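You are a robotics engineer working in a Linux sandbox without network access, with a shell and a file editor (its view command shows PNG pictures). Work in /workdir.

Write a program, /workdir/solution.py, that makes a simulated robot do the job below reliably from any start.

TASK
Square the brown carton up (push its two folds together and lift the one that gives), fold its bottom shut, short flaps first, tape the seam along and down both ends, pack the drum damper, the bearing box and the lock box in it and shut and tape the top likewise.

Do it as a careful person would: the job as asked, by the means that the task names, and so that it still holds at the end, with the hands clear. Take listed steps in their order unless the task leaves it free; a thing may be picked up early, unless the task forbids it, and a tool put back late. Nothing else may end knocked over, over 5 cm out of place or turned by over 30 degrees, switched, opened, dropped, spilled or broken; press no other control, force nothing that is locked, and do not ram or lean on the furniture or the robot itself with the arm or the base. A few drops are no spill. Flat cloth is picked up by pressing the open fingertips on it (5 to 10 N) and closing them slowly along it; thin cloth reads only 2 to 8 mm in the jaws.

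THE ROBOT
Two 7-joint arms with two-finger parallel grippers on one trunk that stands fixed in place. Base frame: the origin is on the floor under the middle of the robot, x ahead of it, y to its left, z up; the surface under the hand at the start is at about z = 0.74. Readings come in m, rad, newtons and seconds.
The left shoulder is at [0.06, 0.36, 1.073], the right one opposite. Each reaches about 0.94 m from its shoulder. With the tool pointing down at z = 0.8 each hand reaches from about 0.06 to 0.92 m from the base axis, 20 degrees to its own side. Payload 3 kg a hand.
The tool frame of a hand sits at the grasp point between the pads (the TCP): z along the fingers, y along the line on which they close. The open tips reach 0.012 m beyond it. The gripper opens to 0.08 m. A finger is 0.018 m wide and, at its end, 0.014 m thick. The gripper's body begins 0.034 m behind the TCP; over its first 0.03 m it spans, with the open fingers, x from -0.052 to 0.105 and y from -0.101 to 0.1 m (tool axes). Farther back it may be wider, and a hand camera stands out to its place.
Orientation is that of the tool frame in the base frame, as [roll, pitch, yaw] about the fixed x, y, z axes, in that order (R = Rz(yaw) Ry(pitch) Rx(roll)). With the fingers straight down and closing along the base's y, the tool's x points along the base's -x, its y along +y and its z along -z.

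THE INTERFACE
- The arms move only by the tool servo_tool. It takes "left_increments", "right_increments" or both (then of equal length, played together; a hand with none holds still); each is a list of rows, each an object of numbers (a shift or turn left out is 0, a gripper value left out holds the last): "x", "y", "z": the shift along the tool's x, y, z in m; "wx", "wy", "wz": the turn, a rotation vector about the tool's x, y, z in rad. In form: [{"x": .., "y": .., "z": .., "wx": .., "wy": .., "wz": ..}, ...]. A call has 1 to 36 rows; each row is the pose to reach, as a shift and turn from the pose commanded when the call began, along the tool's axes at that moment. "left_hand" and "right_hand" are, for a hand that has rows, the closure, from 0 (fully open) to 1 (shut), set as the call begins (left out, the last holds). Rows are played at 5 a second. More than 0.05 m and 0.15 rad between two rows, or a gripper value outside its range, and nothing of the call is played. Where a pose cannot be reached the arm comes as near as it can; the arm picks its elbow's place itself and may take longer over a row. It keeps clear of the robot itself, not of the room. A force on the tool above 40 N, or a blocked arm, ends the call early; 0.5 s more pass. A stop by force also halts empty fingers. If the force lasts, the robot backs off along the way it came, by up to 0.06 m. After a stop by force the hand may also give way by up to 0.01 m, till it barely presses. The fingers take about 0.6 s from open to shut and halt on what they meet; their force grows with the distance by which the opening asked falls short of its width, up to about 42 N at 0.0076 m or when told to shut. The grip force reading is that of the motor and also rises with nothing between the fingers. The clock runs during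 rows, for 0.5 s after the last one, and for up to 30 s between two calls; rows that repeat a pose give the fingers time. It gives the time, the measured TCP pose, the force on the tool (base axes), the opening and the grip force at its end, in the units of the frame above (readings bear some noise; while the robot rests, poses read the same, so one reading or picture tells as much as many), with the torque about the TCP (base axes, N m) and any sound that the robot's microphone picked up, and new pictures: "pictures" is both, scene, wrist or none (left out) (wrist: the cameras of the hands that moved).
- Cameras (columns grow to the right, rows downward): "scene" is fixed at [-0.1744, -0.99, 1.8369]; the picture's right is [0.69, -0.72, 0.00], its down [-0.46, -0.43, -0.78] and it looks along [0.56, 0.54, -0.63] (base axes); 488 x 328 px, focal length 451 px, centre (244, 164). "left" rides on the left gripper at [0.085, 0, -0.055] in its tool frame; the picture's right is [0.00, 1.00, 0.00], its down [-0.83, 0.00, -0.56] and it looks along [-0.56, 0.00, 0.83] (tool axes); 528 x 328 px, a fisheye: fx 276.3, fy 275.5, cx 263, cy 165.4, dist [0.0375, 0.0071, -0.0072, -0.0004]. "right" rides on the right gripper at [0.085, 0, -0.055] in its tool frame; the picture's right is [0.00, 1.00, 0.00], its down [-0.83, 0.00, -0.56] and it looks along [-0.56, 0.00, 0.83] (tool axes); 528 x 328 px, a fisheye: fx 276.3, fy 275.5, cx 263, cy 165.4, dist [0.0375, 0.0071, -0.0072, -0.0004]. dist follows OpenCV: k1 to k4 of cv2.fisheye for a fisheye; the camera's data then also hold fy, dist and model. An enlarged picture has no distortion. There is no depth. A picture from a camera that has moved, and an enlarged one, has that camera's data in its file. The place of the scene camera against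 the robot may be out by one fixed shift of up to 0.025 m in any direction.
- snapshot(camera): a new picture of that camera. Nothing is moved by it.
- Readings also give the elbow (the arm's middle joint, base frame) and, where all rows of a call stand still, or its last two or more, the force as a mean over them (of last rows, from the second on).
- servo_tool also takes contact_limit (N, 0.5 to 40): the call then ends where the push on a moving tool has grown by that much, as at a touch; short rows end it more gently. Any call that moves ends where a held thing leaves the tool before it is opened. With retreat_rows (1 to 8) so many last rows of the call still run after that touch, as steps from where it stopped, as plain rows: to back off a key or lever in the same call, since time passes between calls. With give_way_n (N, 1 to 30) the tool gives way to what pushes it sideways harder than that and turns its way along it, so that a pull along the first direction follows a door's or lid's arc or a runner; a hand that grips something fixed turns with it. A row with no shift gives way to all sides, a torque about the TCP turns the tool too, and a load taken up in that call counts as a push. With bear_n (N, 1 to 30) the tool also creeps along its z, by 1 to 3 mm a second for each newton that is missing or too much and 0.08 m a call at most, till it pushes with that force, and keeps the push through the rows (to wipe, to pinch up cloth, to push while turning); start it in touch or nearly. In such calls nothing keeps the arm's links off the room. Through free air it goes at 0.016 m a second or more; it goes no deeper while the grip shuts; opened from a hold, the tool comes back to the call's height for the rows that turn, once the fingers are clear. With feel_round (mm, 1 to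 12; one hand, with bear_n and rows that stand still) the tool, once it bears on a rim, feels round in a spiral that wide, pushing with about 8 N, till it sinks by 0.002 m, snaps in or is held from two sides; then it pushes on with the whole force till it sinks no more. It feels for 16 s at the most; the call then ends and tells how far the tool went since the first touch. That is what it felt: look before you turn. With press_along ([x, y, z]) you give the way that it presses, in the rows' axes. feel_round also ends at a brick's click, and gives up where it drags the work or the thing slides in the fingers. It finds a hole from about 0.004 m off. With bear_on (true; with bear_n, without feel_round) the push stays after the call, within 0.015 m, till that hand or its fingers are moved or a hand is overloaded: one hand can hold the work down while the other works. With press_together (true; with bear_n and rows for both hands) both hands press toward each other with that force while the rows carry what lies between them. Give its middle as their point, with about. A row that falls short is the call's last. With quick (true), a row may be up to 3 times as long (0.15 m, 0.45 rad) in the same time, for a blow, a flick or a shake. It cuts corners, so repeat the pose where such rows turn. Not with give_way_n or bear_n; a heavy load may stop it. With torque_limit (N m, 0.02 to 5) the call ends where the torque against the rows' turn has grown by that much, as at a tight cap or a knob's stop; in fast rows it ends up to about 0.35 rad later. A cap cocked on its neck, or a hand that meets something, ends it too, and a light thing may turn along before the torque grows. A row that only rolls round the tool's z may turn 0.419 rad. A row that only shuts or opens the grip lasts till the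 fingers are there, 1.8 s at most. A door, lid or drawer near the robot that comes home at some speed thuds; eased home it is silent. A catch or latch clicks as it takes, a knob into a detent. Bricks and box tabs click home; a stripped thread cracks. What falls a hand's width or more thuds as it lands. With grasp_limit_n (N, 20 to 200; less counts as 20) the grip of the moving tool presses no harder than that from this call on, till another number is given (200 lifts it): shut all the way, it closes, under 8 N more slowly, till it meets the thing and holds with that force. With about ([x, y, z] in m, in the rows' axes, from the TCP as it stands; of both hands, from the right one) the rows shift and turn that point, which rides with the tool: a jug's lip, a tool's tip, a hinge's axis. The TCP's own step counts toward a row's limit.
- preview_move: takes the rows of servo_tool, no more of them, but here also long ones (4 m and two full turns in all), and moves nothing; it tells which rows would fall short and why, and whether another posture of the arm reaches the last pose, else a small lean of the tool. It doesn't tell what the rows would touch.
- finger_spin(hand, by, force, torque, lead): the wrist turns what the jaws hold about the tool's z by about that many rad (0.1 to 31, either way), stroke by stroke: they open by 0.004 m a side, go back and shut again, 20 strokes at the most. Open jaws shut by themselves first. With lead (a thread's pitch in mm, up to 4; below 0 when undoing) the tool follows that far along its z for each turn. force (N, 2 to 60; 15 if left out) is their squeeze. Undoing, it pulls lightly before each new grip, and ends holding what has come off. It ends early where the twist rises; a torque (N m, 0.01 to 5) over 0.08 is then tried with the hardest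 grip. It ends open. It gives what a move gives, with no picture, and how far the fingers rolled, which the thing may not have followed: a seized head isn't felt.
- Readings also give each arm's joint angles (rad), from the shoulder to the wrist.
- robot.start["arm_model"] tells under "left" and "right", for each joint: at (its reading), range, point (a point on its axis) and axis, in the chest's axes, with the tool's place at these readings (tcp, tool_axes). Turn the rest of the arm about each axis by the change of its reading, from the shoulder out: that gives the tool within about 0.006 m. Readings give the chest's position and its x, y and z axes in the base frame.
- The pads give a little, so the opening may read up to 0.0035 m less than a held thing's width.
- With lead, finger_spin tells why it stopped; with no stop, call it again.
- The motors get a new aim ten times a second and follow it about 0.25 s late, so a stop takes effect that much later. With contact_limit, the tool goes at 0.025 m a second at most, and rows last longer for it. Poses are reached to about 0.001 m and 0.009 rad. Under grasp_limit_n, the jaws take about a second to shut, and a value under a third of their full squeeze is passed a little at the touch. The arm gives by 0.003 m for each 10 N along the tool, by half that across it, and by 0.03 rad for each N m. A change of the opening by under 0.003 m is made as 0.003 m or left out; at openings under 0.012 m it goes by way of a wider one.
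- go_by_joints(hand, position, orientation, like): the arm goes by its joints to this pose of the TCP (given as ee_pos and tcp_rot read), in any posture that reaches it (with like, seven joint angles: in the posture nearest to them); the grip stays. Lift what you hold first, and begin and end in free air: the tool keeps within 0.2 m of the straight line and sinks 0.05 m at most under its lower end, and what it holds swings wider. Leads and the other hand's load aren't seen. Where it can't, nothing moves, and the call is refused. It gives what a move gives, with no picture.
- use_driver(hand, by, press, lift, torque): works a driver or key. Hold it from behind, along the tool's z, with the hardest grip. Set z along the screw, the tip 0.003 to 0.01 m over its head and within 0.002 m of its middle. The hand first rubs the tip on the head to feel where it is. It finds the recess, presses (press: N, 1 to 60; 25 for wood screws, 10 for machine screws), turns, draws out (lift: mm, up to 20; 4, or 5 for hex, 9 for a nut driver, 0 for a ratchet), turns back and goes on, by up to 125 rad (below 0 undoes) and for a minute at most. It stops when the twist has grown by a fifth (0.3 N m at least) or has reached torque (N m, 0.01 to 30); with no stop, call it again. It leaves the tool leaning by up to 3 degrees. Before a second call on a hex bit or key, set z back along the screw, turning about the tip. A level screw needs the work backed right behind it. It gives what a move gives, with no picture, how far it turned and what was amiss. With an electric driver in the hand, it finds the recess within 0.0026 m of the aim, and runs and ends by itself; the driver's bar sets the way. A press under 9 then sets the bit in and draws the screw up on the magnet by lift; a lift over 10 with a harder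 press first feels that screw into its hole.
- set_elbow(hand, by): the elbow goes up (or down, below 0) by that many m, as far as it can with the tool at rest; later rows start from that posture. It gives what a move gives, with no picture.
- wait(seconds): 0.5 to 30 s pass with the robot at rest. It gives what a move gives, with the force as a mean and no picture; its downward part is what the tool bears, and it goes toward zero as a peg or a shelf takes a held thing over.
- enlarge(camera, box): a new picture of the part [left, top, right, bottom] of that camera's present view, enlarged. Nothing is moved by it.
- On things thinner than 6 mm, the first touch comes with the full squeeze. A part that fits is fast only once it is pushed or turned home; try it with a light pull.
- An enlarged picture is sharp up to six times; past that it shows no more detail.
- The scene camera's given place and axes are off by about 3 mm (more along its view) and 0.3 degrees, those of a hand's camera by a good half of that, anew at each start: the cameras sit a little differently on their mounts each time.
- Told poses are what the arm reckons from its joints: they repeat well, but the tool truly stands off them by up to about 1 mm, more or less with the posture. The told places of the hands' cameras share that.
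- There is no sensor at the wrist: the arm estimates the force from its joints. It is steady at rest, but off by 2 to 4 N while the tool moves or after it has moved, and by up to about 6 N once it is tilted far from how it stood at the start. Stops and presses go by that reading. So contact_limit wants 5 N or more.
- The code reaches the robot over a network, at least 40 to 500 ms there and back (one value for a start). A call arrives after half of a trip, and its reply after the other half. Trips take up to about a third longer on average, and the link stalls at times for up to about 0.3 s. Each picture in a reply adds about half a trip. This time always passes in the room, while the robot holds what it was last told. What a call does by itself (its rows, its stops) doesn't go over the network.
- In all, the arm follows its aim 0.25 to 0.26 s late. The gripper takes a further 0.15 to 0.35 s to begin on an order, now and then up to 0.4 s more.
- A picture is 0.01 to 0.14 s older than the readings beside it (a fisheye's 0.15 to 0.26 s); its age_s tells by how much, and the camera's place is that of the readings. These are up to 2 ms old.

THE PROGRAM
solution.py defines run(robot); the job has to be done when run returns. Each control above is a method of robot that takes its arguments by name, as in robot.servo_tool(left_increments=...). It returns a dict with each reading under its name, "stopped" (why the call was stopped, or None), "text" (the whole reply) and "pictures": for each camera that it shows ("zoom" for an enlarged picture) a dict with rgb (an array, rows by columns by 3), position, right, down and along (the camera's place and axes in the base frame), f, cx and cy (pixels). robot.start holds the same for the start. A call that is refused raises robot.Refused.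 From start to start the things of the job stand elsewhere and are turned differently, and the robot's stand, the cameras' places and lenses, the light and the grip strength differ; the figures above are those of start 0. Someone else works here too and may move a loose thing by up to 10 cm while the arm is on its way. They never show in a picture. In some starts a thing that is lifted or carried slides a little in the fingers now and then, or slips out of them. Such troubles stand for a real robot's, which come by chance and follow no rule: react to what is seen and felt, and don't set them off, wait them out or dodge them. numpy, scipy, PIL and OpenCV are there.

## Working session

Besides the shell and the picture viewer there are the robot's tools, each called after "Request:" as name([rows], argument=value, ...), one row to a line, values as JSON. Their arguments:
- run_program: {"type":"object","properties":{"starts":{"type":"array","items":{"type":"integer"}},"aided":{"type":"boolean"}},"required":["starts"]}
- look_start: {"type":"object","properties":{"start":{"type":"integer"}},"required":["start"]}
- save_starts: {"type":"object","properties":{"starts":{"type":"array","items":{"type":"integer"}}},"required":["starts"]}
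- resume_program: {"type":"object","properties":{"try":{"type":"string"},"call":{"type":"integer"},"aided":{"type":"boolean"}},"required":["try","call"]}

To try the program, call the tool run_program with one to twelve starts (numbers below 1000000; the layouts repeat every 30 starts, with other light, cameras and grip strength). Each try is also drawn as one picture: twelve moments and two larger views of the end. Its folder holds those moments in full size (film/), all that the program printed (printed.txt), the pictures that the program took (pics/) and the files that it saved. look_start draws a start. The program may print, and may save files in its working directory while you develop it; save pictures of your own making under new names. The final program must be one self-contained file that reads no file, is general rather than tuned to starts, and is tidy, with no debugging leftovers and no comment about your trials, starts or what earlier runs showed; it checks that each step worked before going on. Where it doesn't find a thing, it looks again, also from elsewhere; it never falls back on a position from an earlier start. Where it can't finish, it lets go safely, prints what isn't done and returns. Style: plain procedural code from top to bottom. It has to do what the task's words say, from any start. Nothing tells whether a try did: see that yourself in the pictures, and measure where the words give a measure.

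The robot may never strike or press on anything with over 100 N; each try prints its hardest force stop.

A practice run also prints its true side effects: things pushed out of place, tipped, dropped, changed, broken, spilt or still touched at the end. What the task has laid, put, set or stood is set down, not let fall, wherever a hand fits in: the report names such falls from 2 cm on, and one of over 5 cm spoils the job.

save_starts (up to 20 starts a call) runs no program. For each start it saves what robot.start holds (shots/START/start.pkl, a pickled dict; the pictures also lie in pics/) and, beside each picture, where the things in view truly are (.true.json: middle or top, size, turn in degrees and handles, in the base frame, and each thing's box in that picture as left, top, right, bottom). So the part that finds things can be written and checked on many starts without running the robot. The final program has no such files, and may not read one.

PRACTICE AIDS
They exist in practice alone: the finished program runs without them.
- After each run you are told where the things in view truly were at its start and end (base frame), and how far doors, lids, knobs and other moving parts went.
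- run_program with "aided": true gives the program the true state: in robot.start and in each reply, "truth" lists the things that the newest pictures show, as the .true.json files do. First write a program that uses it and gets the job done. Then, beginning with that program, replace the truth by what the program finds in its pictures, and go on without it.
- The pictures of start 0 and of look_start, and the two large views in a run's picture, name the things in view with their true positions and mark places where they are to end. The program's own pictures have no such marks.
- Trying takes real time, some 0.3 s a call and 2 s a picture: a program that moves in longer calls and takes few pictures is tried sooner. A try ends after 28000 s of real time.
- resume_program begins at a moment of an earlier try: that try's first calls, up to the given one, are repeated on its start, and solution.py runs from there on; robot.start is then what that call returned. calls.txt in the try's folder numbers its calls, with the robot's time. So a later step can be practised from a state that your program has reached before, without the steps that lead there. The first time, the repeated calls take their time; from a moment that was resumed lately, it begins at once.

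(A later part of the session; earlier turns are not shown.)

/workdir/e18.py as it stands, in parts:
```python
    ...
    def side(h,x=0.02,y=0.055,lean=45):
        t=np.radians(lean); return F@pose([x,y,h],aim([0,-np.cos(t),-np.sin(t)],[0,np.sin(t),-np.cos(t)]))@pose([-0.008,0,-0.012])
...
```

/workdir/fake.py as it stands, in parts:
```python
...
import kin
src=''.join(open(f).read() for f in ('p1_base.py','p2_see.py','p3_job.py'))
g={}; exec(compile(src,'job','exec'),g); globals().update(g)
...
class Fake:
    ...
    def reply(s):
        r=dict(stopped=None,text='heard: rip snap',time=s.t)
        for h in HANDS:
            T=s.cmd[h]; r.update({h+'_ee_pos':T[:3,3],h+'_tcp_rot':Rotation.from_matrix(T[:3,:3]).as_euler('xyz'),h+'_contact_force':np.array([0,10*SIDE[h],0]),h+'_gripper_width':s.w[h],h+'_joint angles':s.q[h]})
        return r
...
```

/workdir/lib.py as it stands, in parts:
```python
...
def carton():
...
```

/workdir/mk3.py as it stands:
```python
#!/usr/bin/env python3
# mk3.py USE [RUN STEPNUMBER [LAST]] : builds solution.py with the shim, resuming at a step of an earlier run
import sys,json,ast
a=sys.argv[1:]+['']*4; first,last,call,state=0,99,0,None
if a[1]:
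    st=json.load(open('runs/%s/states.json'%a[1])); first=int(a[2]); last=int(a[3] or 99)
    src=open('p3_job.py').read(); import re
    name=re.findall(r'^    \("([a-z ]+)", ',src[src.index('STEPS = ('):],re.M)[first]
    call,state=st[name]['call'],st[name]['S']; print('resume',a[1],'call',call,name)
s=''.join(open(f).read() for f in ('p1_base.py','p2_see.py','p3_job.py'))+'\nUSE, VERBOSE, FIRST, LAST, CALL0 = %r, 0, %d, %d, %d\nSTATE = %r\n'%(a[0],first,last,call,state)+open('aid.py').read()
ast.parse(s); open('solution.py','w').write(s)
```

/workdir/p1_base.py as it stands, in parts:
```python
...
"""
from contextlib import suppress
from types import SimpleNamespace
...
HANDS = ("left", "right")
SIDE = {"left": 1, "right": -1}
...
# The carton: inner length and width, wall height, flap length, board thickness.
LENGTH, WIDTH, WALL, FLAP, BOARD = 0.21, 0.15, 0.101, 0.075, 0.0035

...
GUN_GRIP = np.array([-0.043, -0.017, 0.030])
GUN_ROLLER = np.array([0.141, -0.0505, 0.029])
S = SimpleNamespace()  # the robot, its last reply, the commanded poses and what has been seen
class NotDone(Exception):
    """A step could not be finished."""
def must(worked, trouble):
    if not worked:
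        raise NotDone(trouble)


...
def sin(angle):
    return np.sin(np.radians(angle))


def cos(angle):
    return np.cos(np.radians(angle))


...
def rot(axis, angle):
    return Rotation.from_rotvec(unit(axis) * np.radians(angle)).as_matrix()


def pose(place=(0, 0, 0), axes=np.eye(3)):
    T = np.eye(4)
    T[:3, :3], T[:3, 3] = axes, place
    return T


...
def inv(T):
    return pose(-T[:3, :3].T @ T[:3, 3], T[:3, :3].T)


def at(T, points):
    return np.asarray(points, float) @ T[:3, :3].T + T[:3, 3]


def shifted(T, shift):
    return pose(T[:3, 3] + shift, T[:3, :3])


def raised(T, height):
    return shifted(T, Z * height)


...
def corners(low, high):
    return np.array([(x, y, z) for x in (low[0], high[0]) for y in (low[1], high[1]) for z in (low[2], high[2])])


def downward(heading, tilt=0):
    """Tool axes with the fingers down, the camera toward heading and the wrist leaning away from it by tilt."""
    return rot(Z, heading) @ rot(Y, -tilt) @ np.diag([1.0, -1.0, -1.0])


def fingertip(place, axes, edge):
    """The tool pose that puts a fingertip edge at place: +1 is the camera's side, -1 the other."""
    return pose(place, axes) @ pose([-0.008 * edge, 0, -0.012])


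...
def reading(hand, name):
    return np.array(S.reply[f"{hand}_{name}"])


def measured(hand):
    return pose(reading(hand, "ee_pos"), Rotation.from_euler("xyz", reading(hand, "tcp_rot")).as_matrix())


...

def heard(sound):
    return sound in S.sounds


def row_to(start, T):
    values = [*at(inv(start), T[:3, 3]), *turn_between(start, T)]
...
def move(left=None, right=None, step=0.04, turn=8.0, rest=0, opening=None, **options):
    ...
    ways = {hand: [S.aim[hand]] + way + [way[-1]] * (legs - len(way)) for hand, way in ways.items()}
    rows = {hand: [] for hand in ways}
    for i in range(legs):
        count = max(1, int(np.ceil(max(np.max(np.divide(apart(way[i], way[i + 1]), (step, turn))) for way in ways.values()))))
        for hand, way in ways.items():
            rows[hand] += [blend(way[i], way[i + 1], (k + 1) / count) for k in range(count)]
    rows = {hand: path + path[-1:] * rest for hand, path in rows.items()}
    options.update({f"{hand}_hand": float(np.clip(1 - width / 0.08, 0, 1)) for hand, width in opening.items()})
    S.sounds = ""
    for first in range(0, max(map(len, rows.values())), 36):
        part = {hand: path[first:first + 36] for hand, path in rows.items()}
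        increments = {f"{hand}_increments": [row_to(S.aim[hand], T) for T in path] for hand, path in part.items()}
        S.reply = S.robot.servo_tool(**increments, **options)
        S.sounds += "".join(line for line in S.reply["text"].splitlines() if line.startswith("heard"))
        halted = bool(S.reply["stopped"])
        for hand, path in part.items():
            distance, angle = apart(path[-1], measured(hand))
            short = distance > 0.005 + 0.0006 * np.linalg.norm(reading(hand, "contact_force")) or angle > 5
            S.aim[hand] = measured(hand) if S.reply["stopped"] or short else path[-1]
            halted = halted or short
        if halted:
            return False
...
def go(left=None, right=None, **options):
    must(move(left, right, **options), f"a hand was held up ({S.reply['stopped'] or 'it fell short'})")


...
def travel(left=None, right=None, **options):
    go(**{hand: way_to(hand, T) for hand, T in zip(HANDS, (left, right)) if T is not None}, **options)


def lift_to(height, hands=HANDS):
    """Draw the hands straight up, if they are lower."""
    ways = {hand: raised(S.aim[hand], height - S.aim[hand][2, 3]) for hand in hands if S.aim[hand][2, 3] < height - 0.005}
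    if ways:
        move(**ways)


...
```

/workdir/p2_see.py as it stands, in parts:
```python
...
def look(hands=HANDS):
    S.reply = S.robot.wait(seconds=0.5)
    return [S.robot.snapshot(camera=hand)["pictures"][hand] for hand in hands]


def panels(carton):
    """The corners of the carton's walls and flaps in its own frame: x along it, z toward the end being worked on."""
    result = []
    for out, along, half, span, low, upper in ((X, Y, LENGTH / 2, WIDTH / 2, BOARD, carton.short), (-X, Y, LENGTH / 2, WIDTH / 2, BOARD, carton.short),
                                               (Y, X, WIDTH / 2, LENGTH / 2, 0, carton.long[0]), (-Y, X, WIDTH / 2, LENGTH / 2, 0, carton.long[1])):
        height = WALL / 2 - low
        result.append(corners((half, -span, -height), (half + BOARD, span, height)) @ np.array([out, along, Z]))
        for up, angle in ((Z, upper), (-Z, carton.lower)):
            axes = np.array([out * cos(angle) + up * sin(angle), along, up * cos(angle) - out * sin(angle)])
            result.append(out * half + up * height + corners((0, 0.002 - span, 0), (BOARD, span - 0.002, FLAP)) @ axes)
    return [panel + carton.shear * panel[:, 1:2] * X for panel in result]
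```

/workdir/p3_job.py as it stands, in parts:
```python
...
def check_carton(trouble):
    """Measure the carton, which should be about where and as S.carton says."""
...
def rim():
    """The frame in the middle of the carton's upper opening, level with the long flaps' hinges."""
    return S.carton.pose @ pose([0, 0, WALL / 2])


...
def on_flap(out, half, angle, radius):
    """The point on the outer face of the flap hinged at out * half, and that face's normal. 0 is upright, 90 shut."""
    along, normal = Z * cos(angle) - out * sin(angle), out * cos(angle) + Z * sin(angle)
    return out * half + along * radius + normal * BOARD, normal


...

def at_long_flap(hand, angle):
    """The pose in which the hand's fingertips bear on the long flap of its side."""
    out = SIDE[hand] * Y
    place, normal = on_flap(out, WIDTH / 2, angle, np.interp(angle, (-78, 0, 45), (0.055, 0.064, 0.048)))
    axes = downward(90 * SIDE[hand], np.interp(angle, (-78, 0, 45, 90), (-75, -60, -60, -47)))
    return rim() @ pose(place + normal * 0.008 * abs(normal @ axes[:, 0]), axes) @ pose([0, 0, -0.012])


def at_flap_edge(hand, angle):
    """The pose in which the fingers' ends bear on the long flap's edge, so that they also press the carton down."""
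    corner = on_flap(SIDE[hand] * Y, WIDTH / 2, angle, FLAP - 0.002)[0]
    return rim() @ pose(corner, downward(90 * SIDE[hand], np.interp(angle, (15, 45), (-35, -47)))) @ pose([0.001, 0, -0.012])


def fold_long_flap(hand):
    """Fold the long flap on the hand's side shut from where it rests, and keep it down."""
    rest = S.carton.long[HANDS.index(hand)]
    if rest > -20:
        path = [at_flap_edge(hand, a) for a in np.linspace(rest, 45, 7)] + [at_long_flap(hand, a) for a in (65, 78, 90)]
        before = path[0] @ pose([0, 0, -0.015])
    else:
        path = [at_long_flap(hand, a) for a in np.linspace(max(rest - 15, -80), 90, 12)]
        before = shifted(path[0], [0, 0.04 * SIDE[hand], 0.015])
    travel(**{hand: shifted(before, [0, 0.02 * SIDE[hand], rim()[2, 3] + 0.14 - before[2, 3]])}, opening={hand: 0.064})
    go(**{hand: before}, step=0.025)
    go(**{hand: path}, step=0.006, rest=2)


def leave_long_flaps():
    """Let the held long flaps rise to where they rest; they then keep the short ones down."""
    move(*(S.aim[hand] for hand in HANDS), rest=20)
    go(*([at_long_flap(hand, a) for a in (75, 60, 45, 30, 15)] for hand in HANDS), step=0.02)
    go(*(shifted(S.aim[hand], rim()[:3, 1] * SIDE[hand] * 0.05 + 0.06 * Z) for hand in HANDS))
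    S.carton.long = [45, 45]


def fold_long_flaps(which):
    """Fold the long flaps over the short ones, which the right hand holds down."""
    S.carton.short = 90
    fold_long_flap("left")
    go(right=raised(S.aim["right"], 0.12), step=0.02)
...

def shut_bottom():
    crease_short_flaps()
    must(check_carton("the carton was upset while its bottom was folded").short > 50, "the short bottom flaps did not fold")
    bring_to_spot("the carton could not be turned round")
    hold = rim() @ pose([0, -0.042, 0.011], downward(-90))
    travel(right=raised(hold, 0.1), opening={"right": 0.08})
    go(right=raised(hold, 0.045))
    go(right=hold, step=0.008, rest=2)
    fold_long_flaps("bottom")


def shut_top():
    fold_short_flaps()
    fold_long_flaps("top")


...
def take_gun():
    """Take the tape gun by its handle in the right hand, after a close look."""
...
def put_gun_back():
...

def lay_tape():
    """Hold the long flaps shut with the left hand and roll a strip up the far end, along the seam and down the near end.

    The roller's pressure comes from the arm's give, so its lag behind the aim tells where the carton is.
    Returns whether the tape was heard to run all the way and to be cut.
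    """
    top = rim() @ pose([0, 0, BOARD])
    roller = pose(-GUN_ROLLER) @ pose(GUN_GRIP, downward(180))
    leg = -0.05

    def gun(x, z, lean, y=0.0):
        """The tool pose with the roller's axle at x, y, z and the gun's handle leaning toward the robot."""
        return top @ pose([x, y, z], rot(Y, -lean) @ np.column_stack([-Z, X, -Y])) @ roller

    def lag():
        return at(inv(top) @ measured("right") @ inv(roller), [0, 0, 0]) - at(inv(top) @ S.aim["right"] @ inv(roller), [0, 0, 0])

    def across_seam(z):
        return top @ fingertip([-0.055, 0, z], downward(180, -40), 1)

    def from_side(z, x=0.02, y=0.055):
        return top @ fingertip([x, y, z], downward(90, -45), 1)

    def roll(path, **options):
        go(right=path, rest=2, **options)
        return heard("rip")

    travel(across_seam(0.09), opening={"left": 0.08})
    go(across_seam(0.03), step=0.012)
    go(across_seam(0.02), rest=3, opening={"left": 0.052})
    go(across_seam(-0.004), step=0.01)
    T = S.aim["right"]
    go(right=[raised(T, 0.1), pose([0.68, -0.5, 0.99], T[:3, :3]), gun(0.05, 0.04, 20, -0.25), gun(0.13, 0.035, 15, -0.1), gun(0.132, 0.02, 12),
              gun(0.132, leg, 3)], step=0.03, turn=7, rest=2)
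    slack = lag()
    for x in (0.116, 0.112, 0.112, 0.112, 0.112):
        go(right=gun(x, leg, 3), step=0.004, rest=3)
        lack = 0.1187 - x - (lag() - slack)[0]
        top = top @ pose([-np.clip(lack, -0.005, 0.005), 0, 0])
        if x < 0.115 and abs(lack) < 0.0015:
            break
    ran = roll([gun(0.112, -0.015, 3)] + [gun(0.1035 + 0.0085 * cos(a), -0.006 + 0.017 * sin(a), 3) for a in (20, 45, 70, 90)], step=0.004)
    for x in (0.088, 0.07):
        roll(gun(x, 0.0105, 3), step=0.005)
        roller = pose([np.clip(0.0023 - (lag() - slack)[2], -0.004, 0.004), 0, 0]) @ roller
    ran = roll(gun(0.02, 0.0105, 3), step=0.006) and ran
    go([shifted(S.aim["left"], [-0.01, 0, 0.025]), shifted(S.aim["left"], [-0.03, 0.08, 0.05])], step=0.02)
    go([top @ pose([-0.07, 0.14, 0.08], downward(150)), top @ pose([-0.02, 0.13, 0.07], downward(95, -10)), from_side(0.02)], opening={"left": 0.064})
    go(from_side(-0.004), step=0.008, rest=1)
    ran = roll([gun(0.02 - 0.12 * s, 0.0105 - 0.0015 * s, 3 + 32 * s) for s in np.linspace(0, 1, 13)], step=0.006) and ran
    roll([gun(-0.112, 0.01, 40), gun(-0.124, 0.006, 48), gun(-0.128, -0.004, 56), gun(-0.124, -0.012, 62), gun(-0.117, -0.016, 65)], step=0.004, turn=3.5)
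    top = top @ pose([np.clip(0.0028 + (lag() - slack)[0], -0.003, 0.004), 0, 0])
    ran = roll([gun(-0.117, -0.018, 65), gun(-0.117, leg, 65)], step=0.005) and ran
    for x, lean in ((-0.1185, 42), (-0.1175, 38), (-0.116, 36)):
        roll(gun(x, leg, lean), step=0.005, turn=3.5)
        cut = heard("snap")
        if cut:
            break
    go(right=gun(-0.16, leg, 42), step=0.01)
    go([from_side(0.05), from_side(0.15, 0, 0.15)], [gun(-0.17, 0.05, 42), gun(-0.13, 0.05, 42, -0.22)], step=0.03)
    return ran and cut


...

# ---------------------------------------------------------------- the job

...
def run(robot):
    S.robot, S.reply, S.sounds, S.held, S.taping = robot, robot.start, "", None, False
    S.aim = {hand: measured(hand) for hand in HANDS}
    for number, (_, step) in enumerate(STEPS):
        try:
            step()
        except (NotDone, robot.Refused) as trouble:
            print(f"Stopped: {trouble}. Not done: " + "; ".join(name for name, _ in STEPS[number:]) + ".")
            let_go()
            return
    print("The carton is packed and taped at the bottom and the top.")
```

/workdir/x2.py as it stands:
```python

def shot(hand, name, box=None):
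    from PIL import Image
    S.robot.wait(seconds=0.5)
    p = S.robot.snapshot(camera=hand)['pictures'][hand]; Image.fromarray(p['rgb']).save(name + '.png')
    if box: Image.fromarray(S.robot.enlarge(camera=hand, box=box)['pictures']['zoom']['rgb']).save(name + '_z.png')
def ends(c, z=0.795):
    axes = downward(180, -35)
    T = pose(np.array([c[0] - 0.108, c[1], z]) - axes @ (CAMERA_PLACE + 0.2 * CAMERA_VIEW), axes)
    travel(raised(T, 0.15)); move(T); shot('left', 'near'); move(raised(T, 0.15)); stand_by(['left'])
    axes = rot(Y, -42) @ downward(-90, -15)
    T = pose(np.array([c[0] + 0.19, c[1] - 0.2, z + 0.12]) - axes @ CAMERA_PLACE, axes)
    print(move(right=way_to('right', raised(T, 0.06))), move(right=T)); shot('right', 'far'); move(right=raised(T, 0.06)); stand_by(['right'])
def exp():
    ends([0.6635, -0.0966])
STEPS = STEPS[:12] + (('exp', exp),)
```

View /workdir/v/a.png

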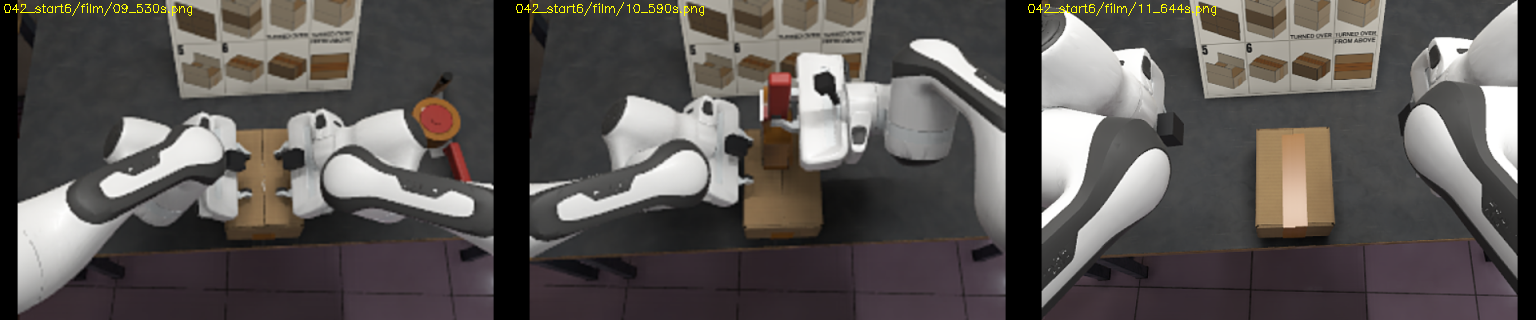

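```bash
cd /workdir
python3 - <<'E'
s=open('p1_base.py').read()
s=s.replace("0.21, 0.15, 0.101, 0.075, 0.0035","0.21, 0.15, 0.101, 0.076, 0.0035")
open('p1_base.py','w').write(s)
s=open('p2_see.py').read()
s=s.replace("""            result.append(out * half + up * height + corners((0, 0.002 - span, 0), (BOARD, span - 0.002, FLAP)) @ axes)""",
"""            result.append(out * (half + BOARD / 2) + up * height + corners((-BOARD / 2, 0.002 - span, 0), (BOARD / 2, span - 0.002, FLAP)) @ axes)""")
open('p2_see.py','w').write(s)
s=open('p3_job.py').read()
a=s.index('def at_long_flap('); b=s.index('def shut_bottom(')
s=s[:a]+'''def at_long_flap(hand, angle):
    """The pose in which the hand's fingertips bear on the long flap of its side."""
    place, normal = on_flap(SIDE[hand] * Y, WIDTH / 2, angle, np.interp(angle, (-78, 0, 45), (0.055, 0.064, 0.048)))
    axes = downward(90 * SIDE[hand], np.interp(angle, (-78, 0, 45, 90), (-75, -60, -60, -47)))
    return rim() @ pose(place + normal * 0.008 * abs(normal @ axes[:, 0]), axes) @ pose([0, 0, -0.012])


def at_flap_edge(hand, angle):
    """The pose in which the fingers' ends bear on the long flap's edge, so that they also press the carton down."""
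    corner = on_flap(SIDE[hand] * Y, WIDTH / 2, angle, FLAP - 0.003)[0]
    return rim() @ pose(corner, downward(90 * SIDE[hand], np.interp(angle, (15, 45), (-35, -47)))) @ pose([0.001, 0, -0.012])


def fold_long_flap(hand, along):
    """Fold the long flap on the hand's side shut from where it rests, that far along it, and keep it down."""
    rest = S.carton.long[HANDS.index(hand)]
    if -20 < rest < 40:
        path = [at_flap_edge(hand, a) for a in np.linspace(rest, 45, 7)] + [at_long_flap(hand, a) for a in (65, 78, 90)]
        before = path[0] @ pose([0, 0, -0.015])
    else:
        path = [at_long_flap(hand, a) for a in np.linspace(max(rest - 15, -80), 90, 12)]
        before = shifted(path[0], [0, 0.04 * SIDE[hand], 0.015])
    before, *path = (shifted(T, rim()[:3, 0] * along) for T in [before] + path)
    travel(**{hand: shifted(before, [0, 0.02 * SIDE[hand], rim()[2, 3] + 0.14 - before[2, 3]])}, opening={hand: 0.064})
    go(**{hand: before}, step=0.025)
    go(**{hand: path}, step=0.006, rest=2)


def fold_long_flaps():
    """Fold the long flaps over the short ones; the left hand is left holding both, a finger on either side of the seam."""
    def across_seam(z, y=0.0):
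        return rim() @ fingertip([-0.07, y, z], downward(180, -40), 1)

    fold_long_flap("left", 0)
    lift_to(rim()[2, 3] + 0.13, ["right"])
    fold_long_flap("right", 0.05)
    go([at_long_flap("left", a) for a in (75, 60, 45, 30, 15)], step=0.02)
    go(shifted(S.aim["left"], [-0.04, 0.04, 0.05]))
    travel(across_seam(0.1, 0.03), opening={"left": 0.08})
    go([across_seam(0.058, 0.024), across_seam(0.032)], step=0.012)
    go(across_seam(0.022), rest=3, opening={"left": 0.052})
    free = reading("left", "contact_force")[2]
    go(across_seam(-0.002), step=0.01, rest=2)
    must(0 < reading("left", "contact_force")[2] - free < 25, "the long flaps do not lie shut under the hand")
    go(right=[shifted(S.aim["right"], [0, -0.01, 0.03]), shifted(S.aim["right"], [0, -0.14, 0.14])])
    S.carton.short, S.carton.long = 90, [90, 90]


'''+s[b:]
s=s.replace('fold_long_flaps("bottom")','fold_long_flaps()').replace('fold_long_flaps("top")','fold_long_flaps()')
a=s.index('def lay_tape('); b=s.index('# ---------------------------------------------------------------- the job')
s=s[:a]+'''def lay_tape():
    """Roll a strip up the far end, along the seam and down the near end, while the left hand holds the flaps shut.

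    On the ends the roller's pressure is told by its lag behind the aim, on the seam by the force reading.
    Returns whether the tape was heard to run all the way in one piece and to be cut.
    """
    top = rim() @ pose([0, 0, BOARD / 2])
    roller = pose(-GUN_ROLLER) @ pose(GUN_GRIP, downward(180))
    leg = -WALL / 2

    def gun(x, z, lean, y=0.0):
        """The tool pose with the roller's axle at x, y, z and the gun's handle leaning toward the robot."""
        return top @ pose([x, y, z], rot(Y, -lean) @ np.column_stack([-Z, X, -Y])) @ roller

    def lag():
        return at(inv(top) @ measured("right") @ inv(roller), [0, 0, 0])[0] - at(inv(top) @ S.aim["right"] @ inv(roller), [0, 0, 0])[0]

    def from_side(z, x=0.02, y=0.055):
        return top @ fingertip([x, y, z], downward(90, -45), 1)

    def roll(path, step=0.005, turn=3.5):
        go(right=path, step=step, turn=turn, rest=2)
        return S.sounds

    T = S.aim["right"]
    roll([raised(T, 0.1), pose([0.68, -0.5, 0.99], T[:3, :3]), gun(0.05, 0.04, 20, -0.25), gun(0.13, 0.035, 15, -0.1), gun(0.132, 0.02, 12),
          gun(0.132, leg, 3)], 0.03, 7)
    slack, weight, start = lag(), reading("right", "contact_force")[2], ""
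    for x in (0.116, 0.112, 0.112, 0.112, 0.112):
        start += roll(gun(x, leg, 3), 0.004)
        lack = 0.1187 - x - (lag() - slack) + 0.002 * ("rip" not in start)
        top = top @ pose([-np.clip(lack, -0.005, 0.005), 0, 0])
        if x < 0.115 and abs(lack) < 0.0015:
            break
    start += roll(gun(0.112, leg + 0.01, 3))
    strip = roll([gun(0.112, -0.012, 3)] + [gun(0.101 + 0.011 * cos(a), -0.003 + 0.0175 * sin(a), 3) for a in (20, 45, 70, 90)], 0.004)
    for x, tries in ((0.099, 6), (0.08, 2), (0.055, 2), (0.02, 1)):
        for _ in range(tries):
            strip += roll(gun(x, 0.0115, 3))
            lack = 10 - (reading("right", "contact_force")[2] - weight)
            if abs(lack) < 3:
                break
            roller = pose([np.clip(lack * 0.00018, -0.002, 0.002), 0, 0]) @ roller
    go([shifted(S.aim["left"], [-0.01, 0, 0.025]), shifted(S.aim["left"], [-0.02, 0.08, 0.05])], step=0.02)
    go([top @ pose([-0.07, 0.14, 0.08], downward(150)), top @ pose([-0.02, 0.13, 0.07], downward(95, -10)), from_side(0.02)], opening={"left": 0.064})
    go(from_side(-0.003), step=0.008, rest=1)
    strip += roll([gun(0.02 - 0.12 * s, 0.0115 - 0.0015 * s, 3 + 32 * s) for s in np.linspace(0, 1, 13)], 0.006)
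    strip += roll([gun(-0.112, 0.011, 40), gun(-0.124, 0.007, 48), gun(-0.128, -0.003, 56), gun(-0.124, -0.011, 62), gun(-0.117, -0.015, 65)], 0.004)
    top = top @ pose([np.clip(0.0028 + lag() - slack, -0.003, 0.004), 0, 0])
    strip += roll([gun(-0.117, -0.017, 65), gun(-0.117, leg + 0.016, 65)])
    end = roll(gun(-0.117, leg, 65))
    for x, lean in ((-0.1185, 42), (-0.1175, 38), (-0.116, 36)):
        end += roll(gun(x, leg, lean))
        if end.endswith("snap"):
            break
    go(right=gun(-0.16, leg, 42), step=0.01)
    go([from_side(0.05), from_side(0.15, 0, 0.15)], [gun(-0.17, 0.05, 42), gun(-0.13, 0.05, 42, -0.22)], step=0.03)
    return start.endswith("rip") and "snap" not in strip and strip.count("rip") > 7 and end.endswith("snap")


def tape_seam(which):
    for attempt in range(3):
        if attempt:
            fold_long_flaps()
        take_gun()
        laid = lay_tape()
        put_gun_back()
        shut = min(check_carton(f"the carton was upset while its {which} was taped").long) > 80
        if laid and shut and see_tape(look()):
            return
    raise NotDone(f"the tape does not hold the {which} shut")


'''+s[b:]
open('p3_job.py','w').write(s)
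E
grep -n "leave_long\|heard(" p3_job.py; sed -n 1,200p fake.py | head -80; timeout 500 python3 fake.py 6 19 2>&1 | tail -20
```

```text
import sys,json,copy,numpy as np
from kin import fk,ik,M
import kin
src=''.join(open(f).read() for f in ('p1_base.py','p2_see.py','p3_job.py'))
g={}; exec(compile(src,'job','exec'),g); globals().update(g)
LO,HI=np.array(M['left']['range']).T
def follow(h,q,B,null=None):
    A=fk(h,q); d,a=apart(A,B); n=max(1,int(np.ceil(max(d/0.02,a/4))))
    for j in range(n):
        T=blend(A,B,(j+1)/n)
        for k in range(3):
            C,P,W=fk(h,q,True)
            e=np.r_[T[:3,3]-C[:3,3],0.3*Rotation.from_matrix(T[:3,:3]@C[:3,:3].T).as_rotvec()]
            J=np.vstack([np.cross(W,C[:3,3]-P).T,0.3*W.T])
            free=np.ones(7)
            for r in range(2):
                Jp=(J*free).T@np.linalg.inv((J*free)@J.T+1e-5*np.eye(6)); dq=Jp@e
                hit=(q+dq<LO)|(q+dq>HI)
                if not hit.any(): break
                free[hit]=0
            if null is not None: dq+=(np.eye(7)-Jp@J)@null(q)
            q=np.clip(q+dq*min(1,0.3/max(abs(dq).max(),1e-9)),LO,HI)
    return q
import os; TRACE=os.environ.get('TRACE')
class Fake:
    class Refused(Exception): pass
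    def __init__(s):
        s.q={h:np.array(M[h]['at']) for h in HANDS}; s.cmd={h:fk(h,s.q[h]) for h in HANDS}; s.w={h:0.08 for h in HANDS}; s.t=0; s.start=s.reply(); s.worst={}
    def reply(s):
        r=dict(stopped=None,text='heard: rip snap',time=s.t)
        for h in HANDS:
            T=s.cmd[h]; r.update({h+'_ee_pos':T[:3,3],h+'_tcp_rot':Rotation.from_matrix(T[:3,:3]).as_euler('xyz'),h+'_contact_force':np.array([0,10*SIDE[h],0]),h+'_gripper_width':s.w[h],h+'_joint angles':s.q[h]})
        return r
    def servo_tool(s,**k):
        fr=sys._getframe(1)
        while fr.f_code.co_name in ('move','go','travel','roll','set_jaws','lift_to'): fr=fr.f_back
        where='%s:%d'%(fr.f_code.co_name,fr.f_lineno-OFF); n=0
        for h in HANDS:
            if h+'_hand' in k:
                s.w[h]=0.08*(1-k[h+'_hand'])
                if s.w[h]==0: s.w[h]={'take_gun':0.022,'carry_by_flap':0.003}.get(fr.f_code.co_name,PARTS.get(fr.f_locals.get('name'),(0,0))[1])
            A=s.cmd[h]; rows=k.get(h+'_increments',[]); n=max(n,len(rows)); bad=None
            for r in rows:
                B=A@pose([r['x'],r['y'],r['z']],Rotation.from_rotvec([r['wx'],r['wy'],r['wz']]).as_matrix())
                d,a=apart(s.cmd[h],B); assert d<=0.05 and a<=8.59,(where,d,a)
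                q0=s.q[h]; q=s.q[h]=follow(h,q0,B); s.cmd[h]=B
                m=np.minimum(q-LO-0.45*(np.arange(7)==3),HI-q); T,P,W=fk(h,q,True); e=apart(T,B)[0]; jump=abs(q-q0).max()
                low=hand_points(B,s.w[h])[:,2].min()-TABLE; arm=min(P[3][2]-0.07,P[4][2]-0.06)-TABLE
                sc=min(m.min()-0.12,(0.002-e)*100,0.4-jump,(arm-0.06)*5)
                if sc<0 and (bad is None or sc<bad[0]): bad=(sc,'%s %s q%d margin %.2f err %.3f jump %.2f arm %.2f'%(where,h,m.argmin()+1,m.min(),e,jump,arm),np.round(q,2).tolist(),np.round(B[:3,3],3).tolist())
            if rows and TRACE and where.startswith(TRACE): print('      T',where,h,np.round(s.q[h],2).tolist())
            if bad: print('   ',*bad[1:])
        s.t+=n*0.2+0.7; return s.reply()
    def go_by_joints(s,hand,position,orientation,like):
        q0=s.q[hand]; s.q[hand]=follow(hand,np.array(like),pose(position,Rotation.from_euler('xyz',orientation).as_matrix()))
        if TRACE: print('      J',hand,np.round(q0,2),np.round(like,2),np.round(s.q[hand],2))
        s.t+=2; return s.reply()
    def set_elbow(s,hand,by):
        for i in range(40): s.q[hand]=follow(hand,s.q[hand],s.cmd[hand],lambda q:np.array([0,0,-0.1*np.clip(q[2],-.5,.5),0,0,0,0]))
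        s.t+=2; return s.reply()
OFF=len((open('p1_base.py').read()+open('p2_see.py').read()).split('\n'))-1
def trial(flat,parts,gun,edge=0.545,last=99):
    r=Fake(); g['look']=lambda hands=HANDS:[]
    def table(p): S.edge=edge
    g['see_table']=table; g['is_table']=lambda P: bool(np.all((P[:,0]>edge)&(P[:,1]<0.47)))
    st={'n':0}
    def see_flat(p):
        st['n']+=1
        return on_table(*flat[:2],flat[2]+90)@pose([0,-0.075,0]) if st['n']<3 else on_table(S.spot[0],S.spot[1]-0.075)
    g['see_flat']=see_flat; g['see_gun']=lambda p:on_table(*gun)
    g['see_part']=lambda p,name,near=None: near or SimpleNamespace(name=name,size=PARTS[name],pose=on_table(*parts[list(PARTS).index(name)]))
    g['see_carton']=lambda p,c:c; g['see_inside']=lambda p,n:True; g['see_tape']=lambda p:True
    def named(n,f):
        def h():
            if last!=99 and n.startswith('packing'): S.carton=SimpleNamespace(pose=pose([0.66,-0.08,0.7925]),shear=0,short=0,long=[-70,-70],lower=90)
            f()
            if n.startswith('clearing'): print('   staged',[(np.round(p.pose[:2,3],2).tolist(),round(bearing_of(p.pose[:3,0]))) for p in S.parts.values()])
        return h
    steps=STEPS; g['STEPS']=[(n,named(n,f)) for i,(n,f) in enumerate(STEPS) if last==99 or i in last]
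    if last!=99: S.carton=SimpleNamespace(pose=pose([0.66,-0.08,0.7925]),shear=0,short=0,long=[-70,-70],lower=90)
start 6
   staged [([0.73, 0.29], 0), ([0.73, 0.38], 0), ([0.79, 0.18], -11)]
Stopped: the long flaps do not lie shut under the hand. Not done: folding the bottom shut; taping the bottom; turning the carton upright; spreading the top flaps; packing the drum damper; packing the bearing box; packing the lock box; folding the top shut; taping the top.
   time 199
start 19
   staged [([0.73, 0.31], 45), ([0.64, 0.37], 0), ([0.73, 0.19], 45)]
    quarter_turn:346 left q7 margin 0.07 err 0.000 jump 0.10 arm 0.21 [-0.15, 0.75, 0.63, 1.89, 1.98, 0.3, -3.58] [0.658, 0.063, 0.831]
    quarter_turn:347 left q7 margin 0.05 err 0.000 jump 0.01 arm 0.21 [-0.1, 0.78, 0.63, 1.84, 2.02, 0.27, -3.6] [0.658, 0.038, 0.831]
    quarter_turn:348 left q7 margin 0.08 err 0.000 jump 0.03 arm 0.22 [-0.11, 0.75, 0.64, 1.85, 2.0, 0.26, -3.57] [0.658, 0.038, 0.843]
Stopped: the long flaps do not lie shut under the hand. Not done: folding the bottom shut; taping the bottom; turning the carton upright; spreading the top flaps; packing the drum damper; packing the bearing box; packing the lock box; folding the top shut; taping the top.
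   time 223
```

```bash
cd /workdir && python3 - <<'E'
s=open('p1_base.py').read()
s=s.replace('''def heard(sound):
    return sound in S.sounds


''','')
s=s.replace('S.sounds = ""','S.sounds = []')
s=s.replace('''S.sounds += "".join(line for line in S.reply["text"].splitlines() if line.startswith("heard"))''','''S.sounds += re.findall(r"\\b(?:rip|snap)\\b", S.reply["text"])''')
s=s.replace('from contextlib','import re\nfrom contextlib')
open('p1_base.py','w').write(s)
s=open('p3_job.py').read()
s=s.replace('reading("right", "contact_force")[2], ""','reading("right", "contact_force")[2], []')
s=s.replace('start.endswith("rip")','start[-1:] == ["rip"]').replace('end.endswith("snap")','end[-1:] == ["snap"]')
s=s.replace('must(0 < reading("left", "contact_force")[2] - free < 25','must(reading("left", "contact_force")[2] - free < 25')
s=s.replace('robot, robot.start, "", None','robot, robot.start, [], None')
open('p3_job.py','w').write(s)
s=open('fake.py').read()
s=s.replace("text='heard: rip snap'","text='heard: '+('rip snap' if getattr(s,'cut',0) else 'rip')")
s=s.replace("        where='%s","        s.cut=fr.f_code.co_name=='lay_tape' and 'lean' in fr.f_locals\n        where='%s")
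open('fake.py','w').write(s)
E
timeout 500 python3 fake.py 6 2>&1 | tail -20; python3 mk3.py ''
```

```text
start 6
   staged [([0.73, 0.29], 0), ([0.73, 0.38], 0), ([0.79, 0.18], -11)]
The carton is packed and taped at the bottom and the top.
   time 598
```

Request:
run_program(starts=[0,3,10,12], aided=true)

```text
start 0: the program ran to its end; ended at 641 s after 315 calls; force stops 0; side effects: bearing box was let fall 3 cm into its place; picture: runs/045_start0/film.png
truly, at the start (base frame, m): brown carton middle [0.751, -0.132, 0.742], turned -108.0 degrees; drum damper middle [0.657, 0.073, 0.753], turned 12.0 degrees; brown carton inside top [0.709, -0.118, 0.818], turned -108.0 degrees; bearing box middle [0.701, 0.171, 0.752], turned -73.0 degrees; lock box middle [0.859, 0.174, 0.759], turned 8.0 degrees; brown carton back bottom flap middle [0.62, -0.247, 0.751], turned to 0.0 degrees (shut 90.0, open 0.0); brown carton back wall middle [0.704, -0.274, 0.751], turned to 178.0 degrees (shut 90.0, open 0.0); brown carton front bottom flap middle [0.666, -0.104, 0.742], turned to 0.0 degrees (shut 90.0, open 0.0); brown carton back top flap middle [0.789, -0.302, 0.751], turned to 0.0 degrees (shut 90.0, open 0.0); brown carton left bottom flap middle [0.68, -0.077, 0.748], turned to 0.0 degrees (shut 90.0, open 0.0); brown carton left wall middle [0.76, -0.103, 0.748], turned to 2.0 degrees (shut 90.0, open 0.0); brown carton front top flap middle [0.835, -0.16, 0.742], turned to 0.0 degrees (shut 90.0, open 0.0)
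truly, at the end (base frame, m): brown carton middle [0.662, -0.004, 0.792], turned -2.0 degrees; brown carton back top flap middle [0.662, -0.12, 0.843], turned to 90.0 degrees (shut 90.0, open 0.0); brown carton front top flap middle [0.661, -0.043, 0.843], turned to 90.0 degrees (shut 90.0, open 0.0); brown carton left top flap middle [0.593, -0.079, 0.839], turned to 89.7 degrees (shut 90.0, open 0.0); brown carton back wall middle [0.661, -0.158, 0.792], turned to 91.4 degrees (shut 90.0, open 0.0); brown carton right top flap middle [0.73, -0.084, 0.839], turned to 89.7 degrees (shut 90.0, open 0.0); brown carton left wall middle [0.555, -0.078, 0.792], turned to 88.6 degrees (shut 90.0, open 0.0); brown carton right wall middle [0.768, -0.085, 0.792], turned to 88.6 degrees (shut 90.0, open 0.0)
truly, parts that move: brown carton back bottom flap turns from 90 (shut) to 0 (open) degrees: 0 at the start, -0.1 to 90.3 on the way, 90 at the end; brown carton back wall turns from 90 (shut) to 0 (open) degrees: 178 at the start, 45 to 178 on the way, 91.4 at the end; brown carton front bottom flap turns from 90 (shut) to 0 (open) degrees: 0 at the start, 0 to 90.3 on the way, 90 at the end; brown carton back top flap turns from 90 (shut) to 0 (open) degrees: 0 at the start, -128.5 to 90.1 on the way, 90 at the end; brown carton left bottom flap turns from 90 (shut) to 0 (open) degrees: 0 at the start, 0 to 118.3 on the way, 89.7 at the end; brown carton left wall turns from 90 (shut) to 0 (open) degrees: 2 at the start, 2 to 135 on the way, 88.6 at the end; brown carton front top flap turns from 90 (shut) to 0 (open) degrees: 0 at the start, -131.4 to 90.1 on the way, 90 at the end; brown carton right wall turns from 90 (shut) to 0 (open) degrees: 2 at the start, 2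 to 135 on the way, 88.6 at the end
The carton is packed and taped at the bottom and the top.

start 3: the program ran to its end; ended at 759 s after 319 calls; force stops 0; side effects: bearing box was let fall 3 cm into its place; picture: runs/045_start3/film.png
truly, at the start (base frame, m): brown carton middle [0.672, -0.145, 0.742], turned -85.0 degrees; drum damper middle [0.797, 0.063, 0.753], turned 2.0 degrees; brown carton inside top [0.627, -0.149, 0.818], turned -85.0 degrees; bearing box middle [0.716, 0.176, 0.752], turned -51.0 degrees; lock box middle [0.905, 0.147, 0.759], turned -16.0 degrees; brown carton back bottom flap middle [0.597, -0.302, 0.751], turned to 0.0 degrees (shut 90.0, open 0.0); brown carton right bottom flap middle [0.604, -0.332, 0.744], turned to -0.0 degrees (shut 90.0, open 0.0); brown carton front bottom flap middle [0.583, -0.153, 0.742], turned to 0.0 degrees (shut 90.0, open 0.0); brown carton back wall middle [0.686, -0.294, 0.751], turned to 178.0 degrees (shut 90.0, open 0.0); brown carton left bottom flap middle [0.584, -0.123, 0.748], turned to 0.0 degrees (shut 90.0, open 0.0); brown carton right wall middle [0.689, -0.324, 0.744], turned to 2.0 degrees (shut 90.0, open 0.0); brown carton left wall middle [0.669, -0.115, 0.748], turned to 2.0 degrees (shut 90.0, open 0.0); brown carton back top flap middle [0.774, -0.285, 0.751], turned to 0.0 degrees (shut 90.0, open 0.0); brown carton right top flap middle [0.773, -0.316, 0.744], turned to -0.0 degrees (shut 90.0, open 0.0); brown carton left top flap middle [0.754, -0.107, 0.748], turned to 0.0 degrees (shut 90.0, open 0.0); brown carton front top flap middle [0.76, -0.136, 0.742], turned to 0.0 degrees (shut 90.0, open 0.0)
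truly, at the end (base frame, m): brown carton middle [0.658, -0.007, 0.792], turned -3.0 degrees; brown carton back top flap middle [0.659, -0.123, 0.843], turned to 90.2 degrees (shut 90.0, open 0.0); brown carton front top flap middle [0.657, -0.045, 0.843], turned to 90.2 degrees (shut 90.0, open 0.0); brown carton left top flap middle [0.589, -0.08, 0.839], turned to 89.9 degrees (shut 90.0, open 0.0); brown carton back wall middle [0.657, -0.161, 0.792], turned to 92.1 degrees (shut 90.0, open 0.0); brown carton right top flap middle [0.726, -0.088, 0.839], turned to 89.9 degrees (shut 90.0, open 0.0); brown carton left wall middle [0.551, -0.079, 0.792], turned to 87.9 degrees (shut 90.0, open 0.0); brown carton right wall middle [0.764, -0.089, 0.792], turned to 87.9 degrees (shut 90.0, open 0.0)
truly, parts that move: brown carton back bottom flap turns from 90 (shut) to 0 (open) degrees: 0 at the start, -1.2 to 90.3 on the way, 90 at the end; brown carton right bottom flap turns from 90 (shut) to 0 (open) degrees: -0 at the start, -0 to 114.9 on the way, 89.7 at the end; brown carton front bottom flap turns from 90 (shut) to 0 (open) degrees: 0 at the start, 0 to 90.3 on the way, 90 at the end; brown carton back wall turns from 90 (shut) to 0 (open) degrees: 178 at the start, 45 to 178 on the way, 92.1 at the end; brown carton left bottom flap turns from 90 (shut) to 0 (open) degrees: 0 at the start, 0 to 113.7 on the way, 89.7 at the end; brown carton right wall turns from 90 (shut) to 0 (open) degrees: 2 at the start, 2 to 135 on the way, 87.9 at the end; brown carton left wall turns from 90 (shut) to 0 (open) degrees: 2 at the start, 2 to 135 on the way, 87.9 at the end; brown carton back top flap turns from 90 (shut) to 0 (open) degrees: 0 at the start, -133.6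 to 90.3 on the way, 90.2 at the end
The carton is packed and taped at the bottom and the top.

start 10: the program ran to its end; ended at 691 s after 333 calls; force stops 0; side effects: drum damper was let fall 3 cm into its place; bearing box was let fall 2 cm into its place; picture: runs/045_start10/film.png
truly, at the start (base frame, m): brown carton middle [0.722, -0.096, 0.742], turned -112.0 degrees; drum damper middle [0.742, 0.062, 0.753], turned -6.0 degrees; brown carton inside top [0.68, -0.079, 0.818], turned -112.0 degrees; bearing box middle [0.603, 0.097, 0.752], turned -89.0 degrees; lock box middle [0.688, 0.233, 0.759], turned -33.0 degrees; brown carton back bottom flap middle [0.582, -0.201, 0.751], turned to 0.0 degrees (shut 90.0, open 0.0); brown carton right bottom flap middle [0.575, -0.231, 0.744], turned to -0.0 degrees (shut 90.0, open 0.0); brown carton back wall middle [0.665, -0.235, 0.751], turned to 178.0 degrees (shut 90.0, open 0.0); brown carton front bottom flap middle [0.639, -0.063, 0.742], turned to 0.0 degrees (shut 90.0, open 0.0); brown carton left bottom flap middle [0.655, -0.036, 0.748], turned to 0.0 degrees (shut 90.0, open 0.0); brown carton left wall middle [0.733, -0.069, 0.748], turned to 2.0 degrees (shut 90.0, open 0.0); brown carton back top flap middle [0.747, -0.269, 0.751], turned to 0.0 degrees (shut 90.0, open 0.0); brown carton front top flap middle [0.804, -0.13, 0.742], turned to 0.0 degrees (shut 90.0, open 0.0); brown carton left top flap middle [0.812, -0.101, 0.748], turned to 0.0 degrees (shut 90.0, open 0.0)
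truly, at the end (base frame, m): brown carton middle [0.669, -0.006, 0.792], turned -3.0 degrees; brown carton back top flap middle [0.669, -0.121, 0.843], turned to 90.2 degrees (shut 90.0, open 0.0); brown carton front top flap middle [0.667, -0.044, 0.843], turned to 90.2 degrees (shut 90.0, open 0.0); brown carton left top flap middle [0.6, -0.078, 0.839], turned to 89.9 degrees (shut 90.0, open 0.0); brown carton back wall middle [0.667, -0.16, 0.792], turned to 92.4 degrees (shut 90.0, open 0.0); brown carton right top flap middle [0.737, -0.088, 0.839], turned to 89.9 degrees (shut 90.0, open 0.0); brown carton left wall middle [0.562, -0.077, 0.792], turned to 87.6 degrees (shut 90.0, open 0.0); brown carton right wall middle [0.775, -0.089, 0.792], turned to 87.6 degrees (shut 90.0, open 0.0)
truly, parts that move: brown carton back bottom flap turns from 90 (shut) to 0 (open) degrees: 0 at the start, -0.1 to 90.3 on the way, 90 at the end; brown carton right bottom flap turns from 90 (shut) to 0 (open) degrees: -0 at the start, -0 to 119.5 on the way, 89.7 at the end; brown carton back wall turns from 90 (shut) to 0 (open) degrees: 178 at the start, 45.5 to 178 on the way, 92.4 at the end; brown carton front bottom flap turns from 90 (shut) to 0 (open) degrees: 0 at the start, 0 to 90.3 on the way, 90 at the end; brown carton left bottom flap turns from 90 (shut) to 0 (open) degrees: 0 at the start, 0 to 118.1 on the way, 89.7 at the end; brown carton left wall turns from 90 (shut) to 0 (open) degrees: 2 at the start, 2 to 134.5 on the way, 87.6 at the end; brown carton back top flap turns from 90 (shut) to 0 (open) degrees: 0 at the start, -131.3 to 90.3 on the way, 90.2 at the end; brown carton front top flap turns from 90 (shut) to 0 (open) degrees: 0 at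 the start, -129.7 to 90.3 on the way, 90.2 at the end
The carton is packed and taped at the bottom and the top.

start 12: the program ran to its end; ended at 410 s after 203 calls; force stops 1, the hardest at 40 N; side effects: none; picture: runs/045_start12/film.png
truly, at the start (base frame, m): brown carton middle [0.734, -0.173, 0.742], turned -83.0 degrees; drum damper middle [0.674, 0.031, 0.753], turned 7.0 degrees; brown carton inside top [0.69, -0.178, 0.818], turned -83.0 degrees; bearing box middle [0.631, 0.163, 0.752], turned -90.0 degrees; lock box middle [0.899, 0.088, 0.759], turned -24.0 degrees; brown carton back bottom flap middle [0.663, -0.332, 0.751], turned to 0.0 degrees (shut 90.0, open 0.0); brown carton front bottom flap middle [0.646, -0.183, 0.742], turned to 0.0 degrees (shut 90.0, open 0.0); brown carton left bottom flap middle [0.646, -0.153, 0.748], turned to 0.0 degrees (shut 90.0, open 0.0); brown carton right bottom flap middle [0.67, -0.362, 0.744], turned to -0.0 degrees (shut 90.0, open 0.0); brown carton back wall middle [0.751, -0.322, 0.751], turned to 178.0 degrees (shut 90.0, open 0.0); brown carton left wall middle [0.731, -0.143, 0.748], turned to 2.0 degrees (shut 90.0, open 0.0); brown carton back top flap middle [0.84, -0.312, 0.751], turned to 0.0 degrees (shut 90.0, open 0.0); brown carton left top flap middle [0.815, -0.133, 0.748], turned to 0.0 degrees (shut 90.0, open 0.0); brown carton front top flap middle [0.822, -0.163, 0.742], turned to 0.0 degrees (shut 90.0, open 0.0); brown carton right top flap middle [0.839, -0.342, 0.744], turned to -0.0 degrees (shut 90.0, open 0.0)
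truly, at the end (base frame, m): brown carton middle [0.664, 0.002, 0.866], turned 176.0 degrees; drum damper middle [0.725, 0.31, 0.753], turned 0.0 degrees; brown carton inside top [0.659, -0.075, 0.911], turned 176.0 degrees; bearing box middle [0.725, 0.399, 0.752], turned 0.0 degrees; lock box middle [0.756, 0.22, 0.759], turned 0.0 degrees; brown carton front bottom flap middle [0.662, -0.029, 0.94], turned to 52.9 degrees (shut 90.0, open 0.0); brown carton right bottom flap middle [0.588, -0.072, 0.914], turned to 88.7 degrees (shut 90.0, open 0.0); brown carton back bottom flap middle [0.651, -0.121, 0.94], turned to 52.9 degrees (shut 90.0, open 0.0); brown carton right wall middle [0.55, -0.068, 0.866], turned to 87.8 degrees (shut 90.0, open 0.0); brown carton left bottom flap middle [0.725, -0.078, 0.914], turned to 88.7 degrees (shut 90.0, open 0.0); brown carton back wall middle [0.649, -0.151, 0.866], turned to 92.2 degrees (shut 90.0, open 0.0); brown carton left wall middle [0.763, -0.082, 0.866], turned to 87.8 degrees (shut 90.0, open 0.0); brown carton right top flap middle [0.55, -0.068, 0.782], turned to -0.0 degrees (shut 90.0, open 0.0); brown carton front top flap middle [0.664, 0.001, 0.778], turned to 1.9 degrees (shut 90.0, open 0.0); red tape gun middle [0.749, -0.577, 0.769], turned -6.0 degrees; brown carton back top flap middle [0.649, -0.151, 0.778], turned to -0.2 degrees (shut 90.0, open 0.0)
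truly, parts that move: brown carton back bottom flap turns from 90 (shut) to 0 (open) degrees: 0 at the start, 0 to 90.3 on the way, 52.9 at the end; brown carton front bottom flap turns from 90 (shut) to 0 (open) degrees: 0 at the start, 0 to 90.3 on the way, 52.9 at the end; brown carton left bottom flap turns from 90 (shut) to 0 (open) degrees: 0 at the start, 0 to 118.1 on the way, 88.7 at the end; brown carton right bottom flap turns from 90 (shut) to 0 (open) degrees: -0 at the start, -0 to 118.4 on the way, 88.7 at the end; brown carton back wall turns from 90 (shut) to 0 (open) degrees: 178 at the start, 45 to 178 on the way, 92.2 at the end; brown carton left wall turns from 90 (shut) to 0 (open) degrees: 2 at the start, 2 to 135 on the way, 87.8 at the end; brown carton back top flap turns from 90 (shut) to 0 (open) degrees: 0 at the start, -0.2 to 3.5 on the way, -0.2 at the end; brown carton left top flap turns from 90 (shut) to 0 (open) degrees: 0 at the start, 0 to 0 on the way, 0 at the end
Stopped: a hand was held up (stopped in row 5 (right hand): the held thing left the tool; the commanded pose is now the measured one). Not done: taping the bottom; turning the carton upright; spreading the top flaps; packing the drum damper; packing the bearing box; packing the lock box; folding the top shut; taping the top.
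```

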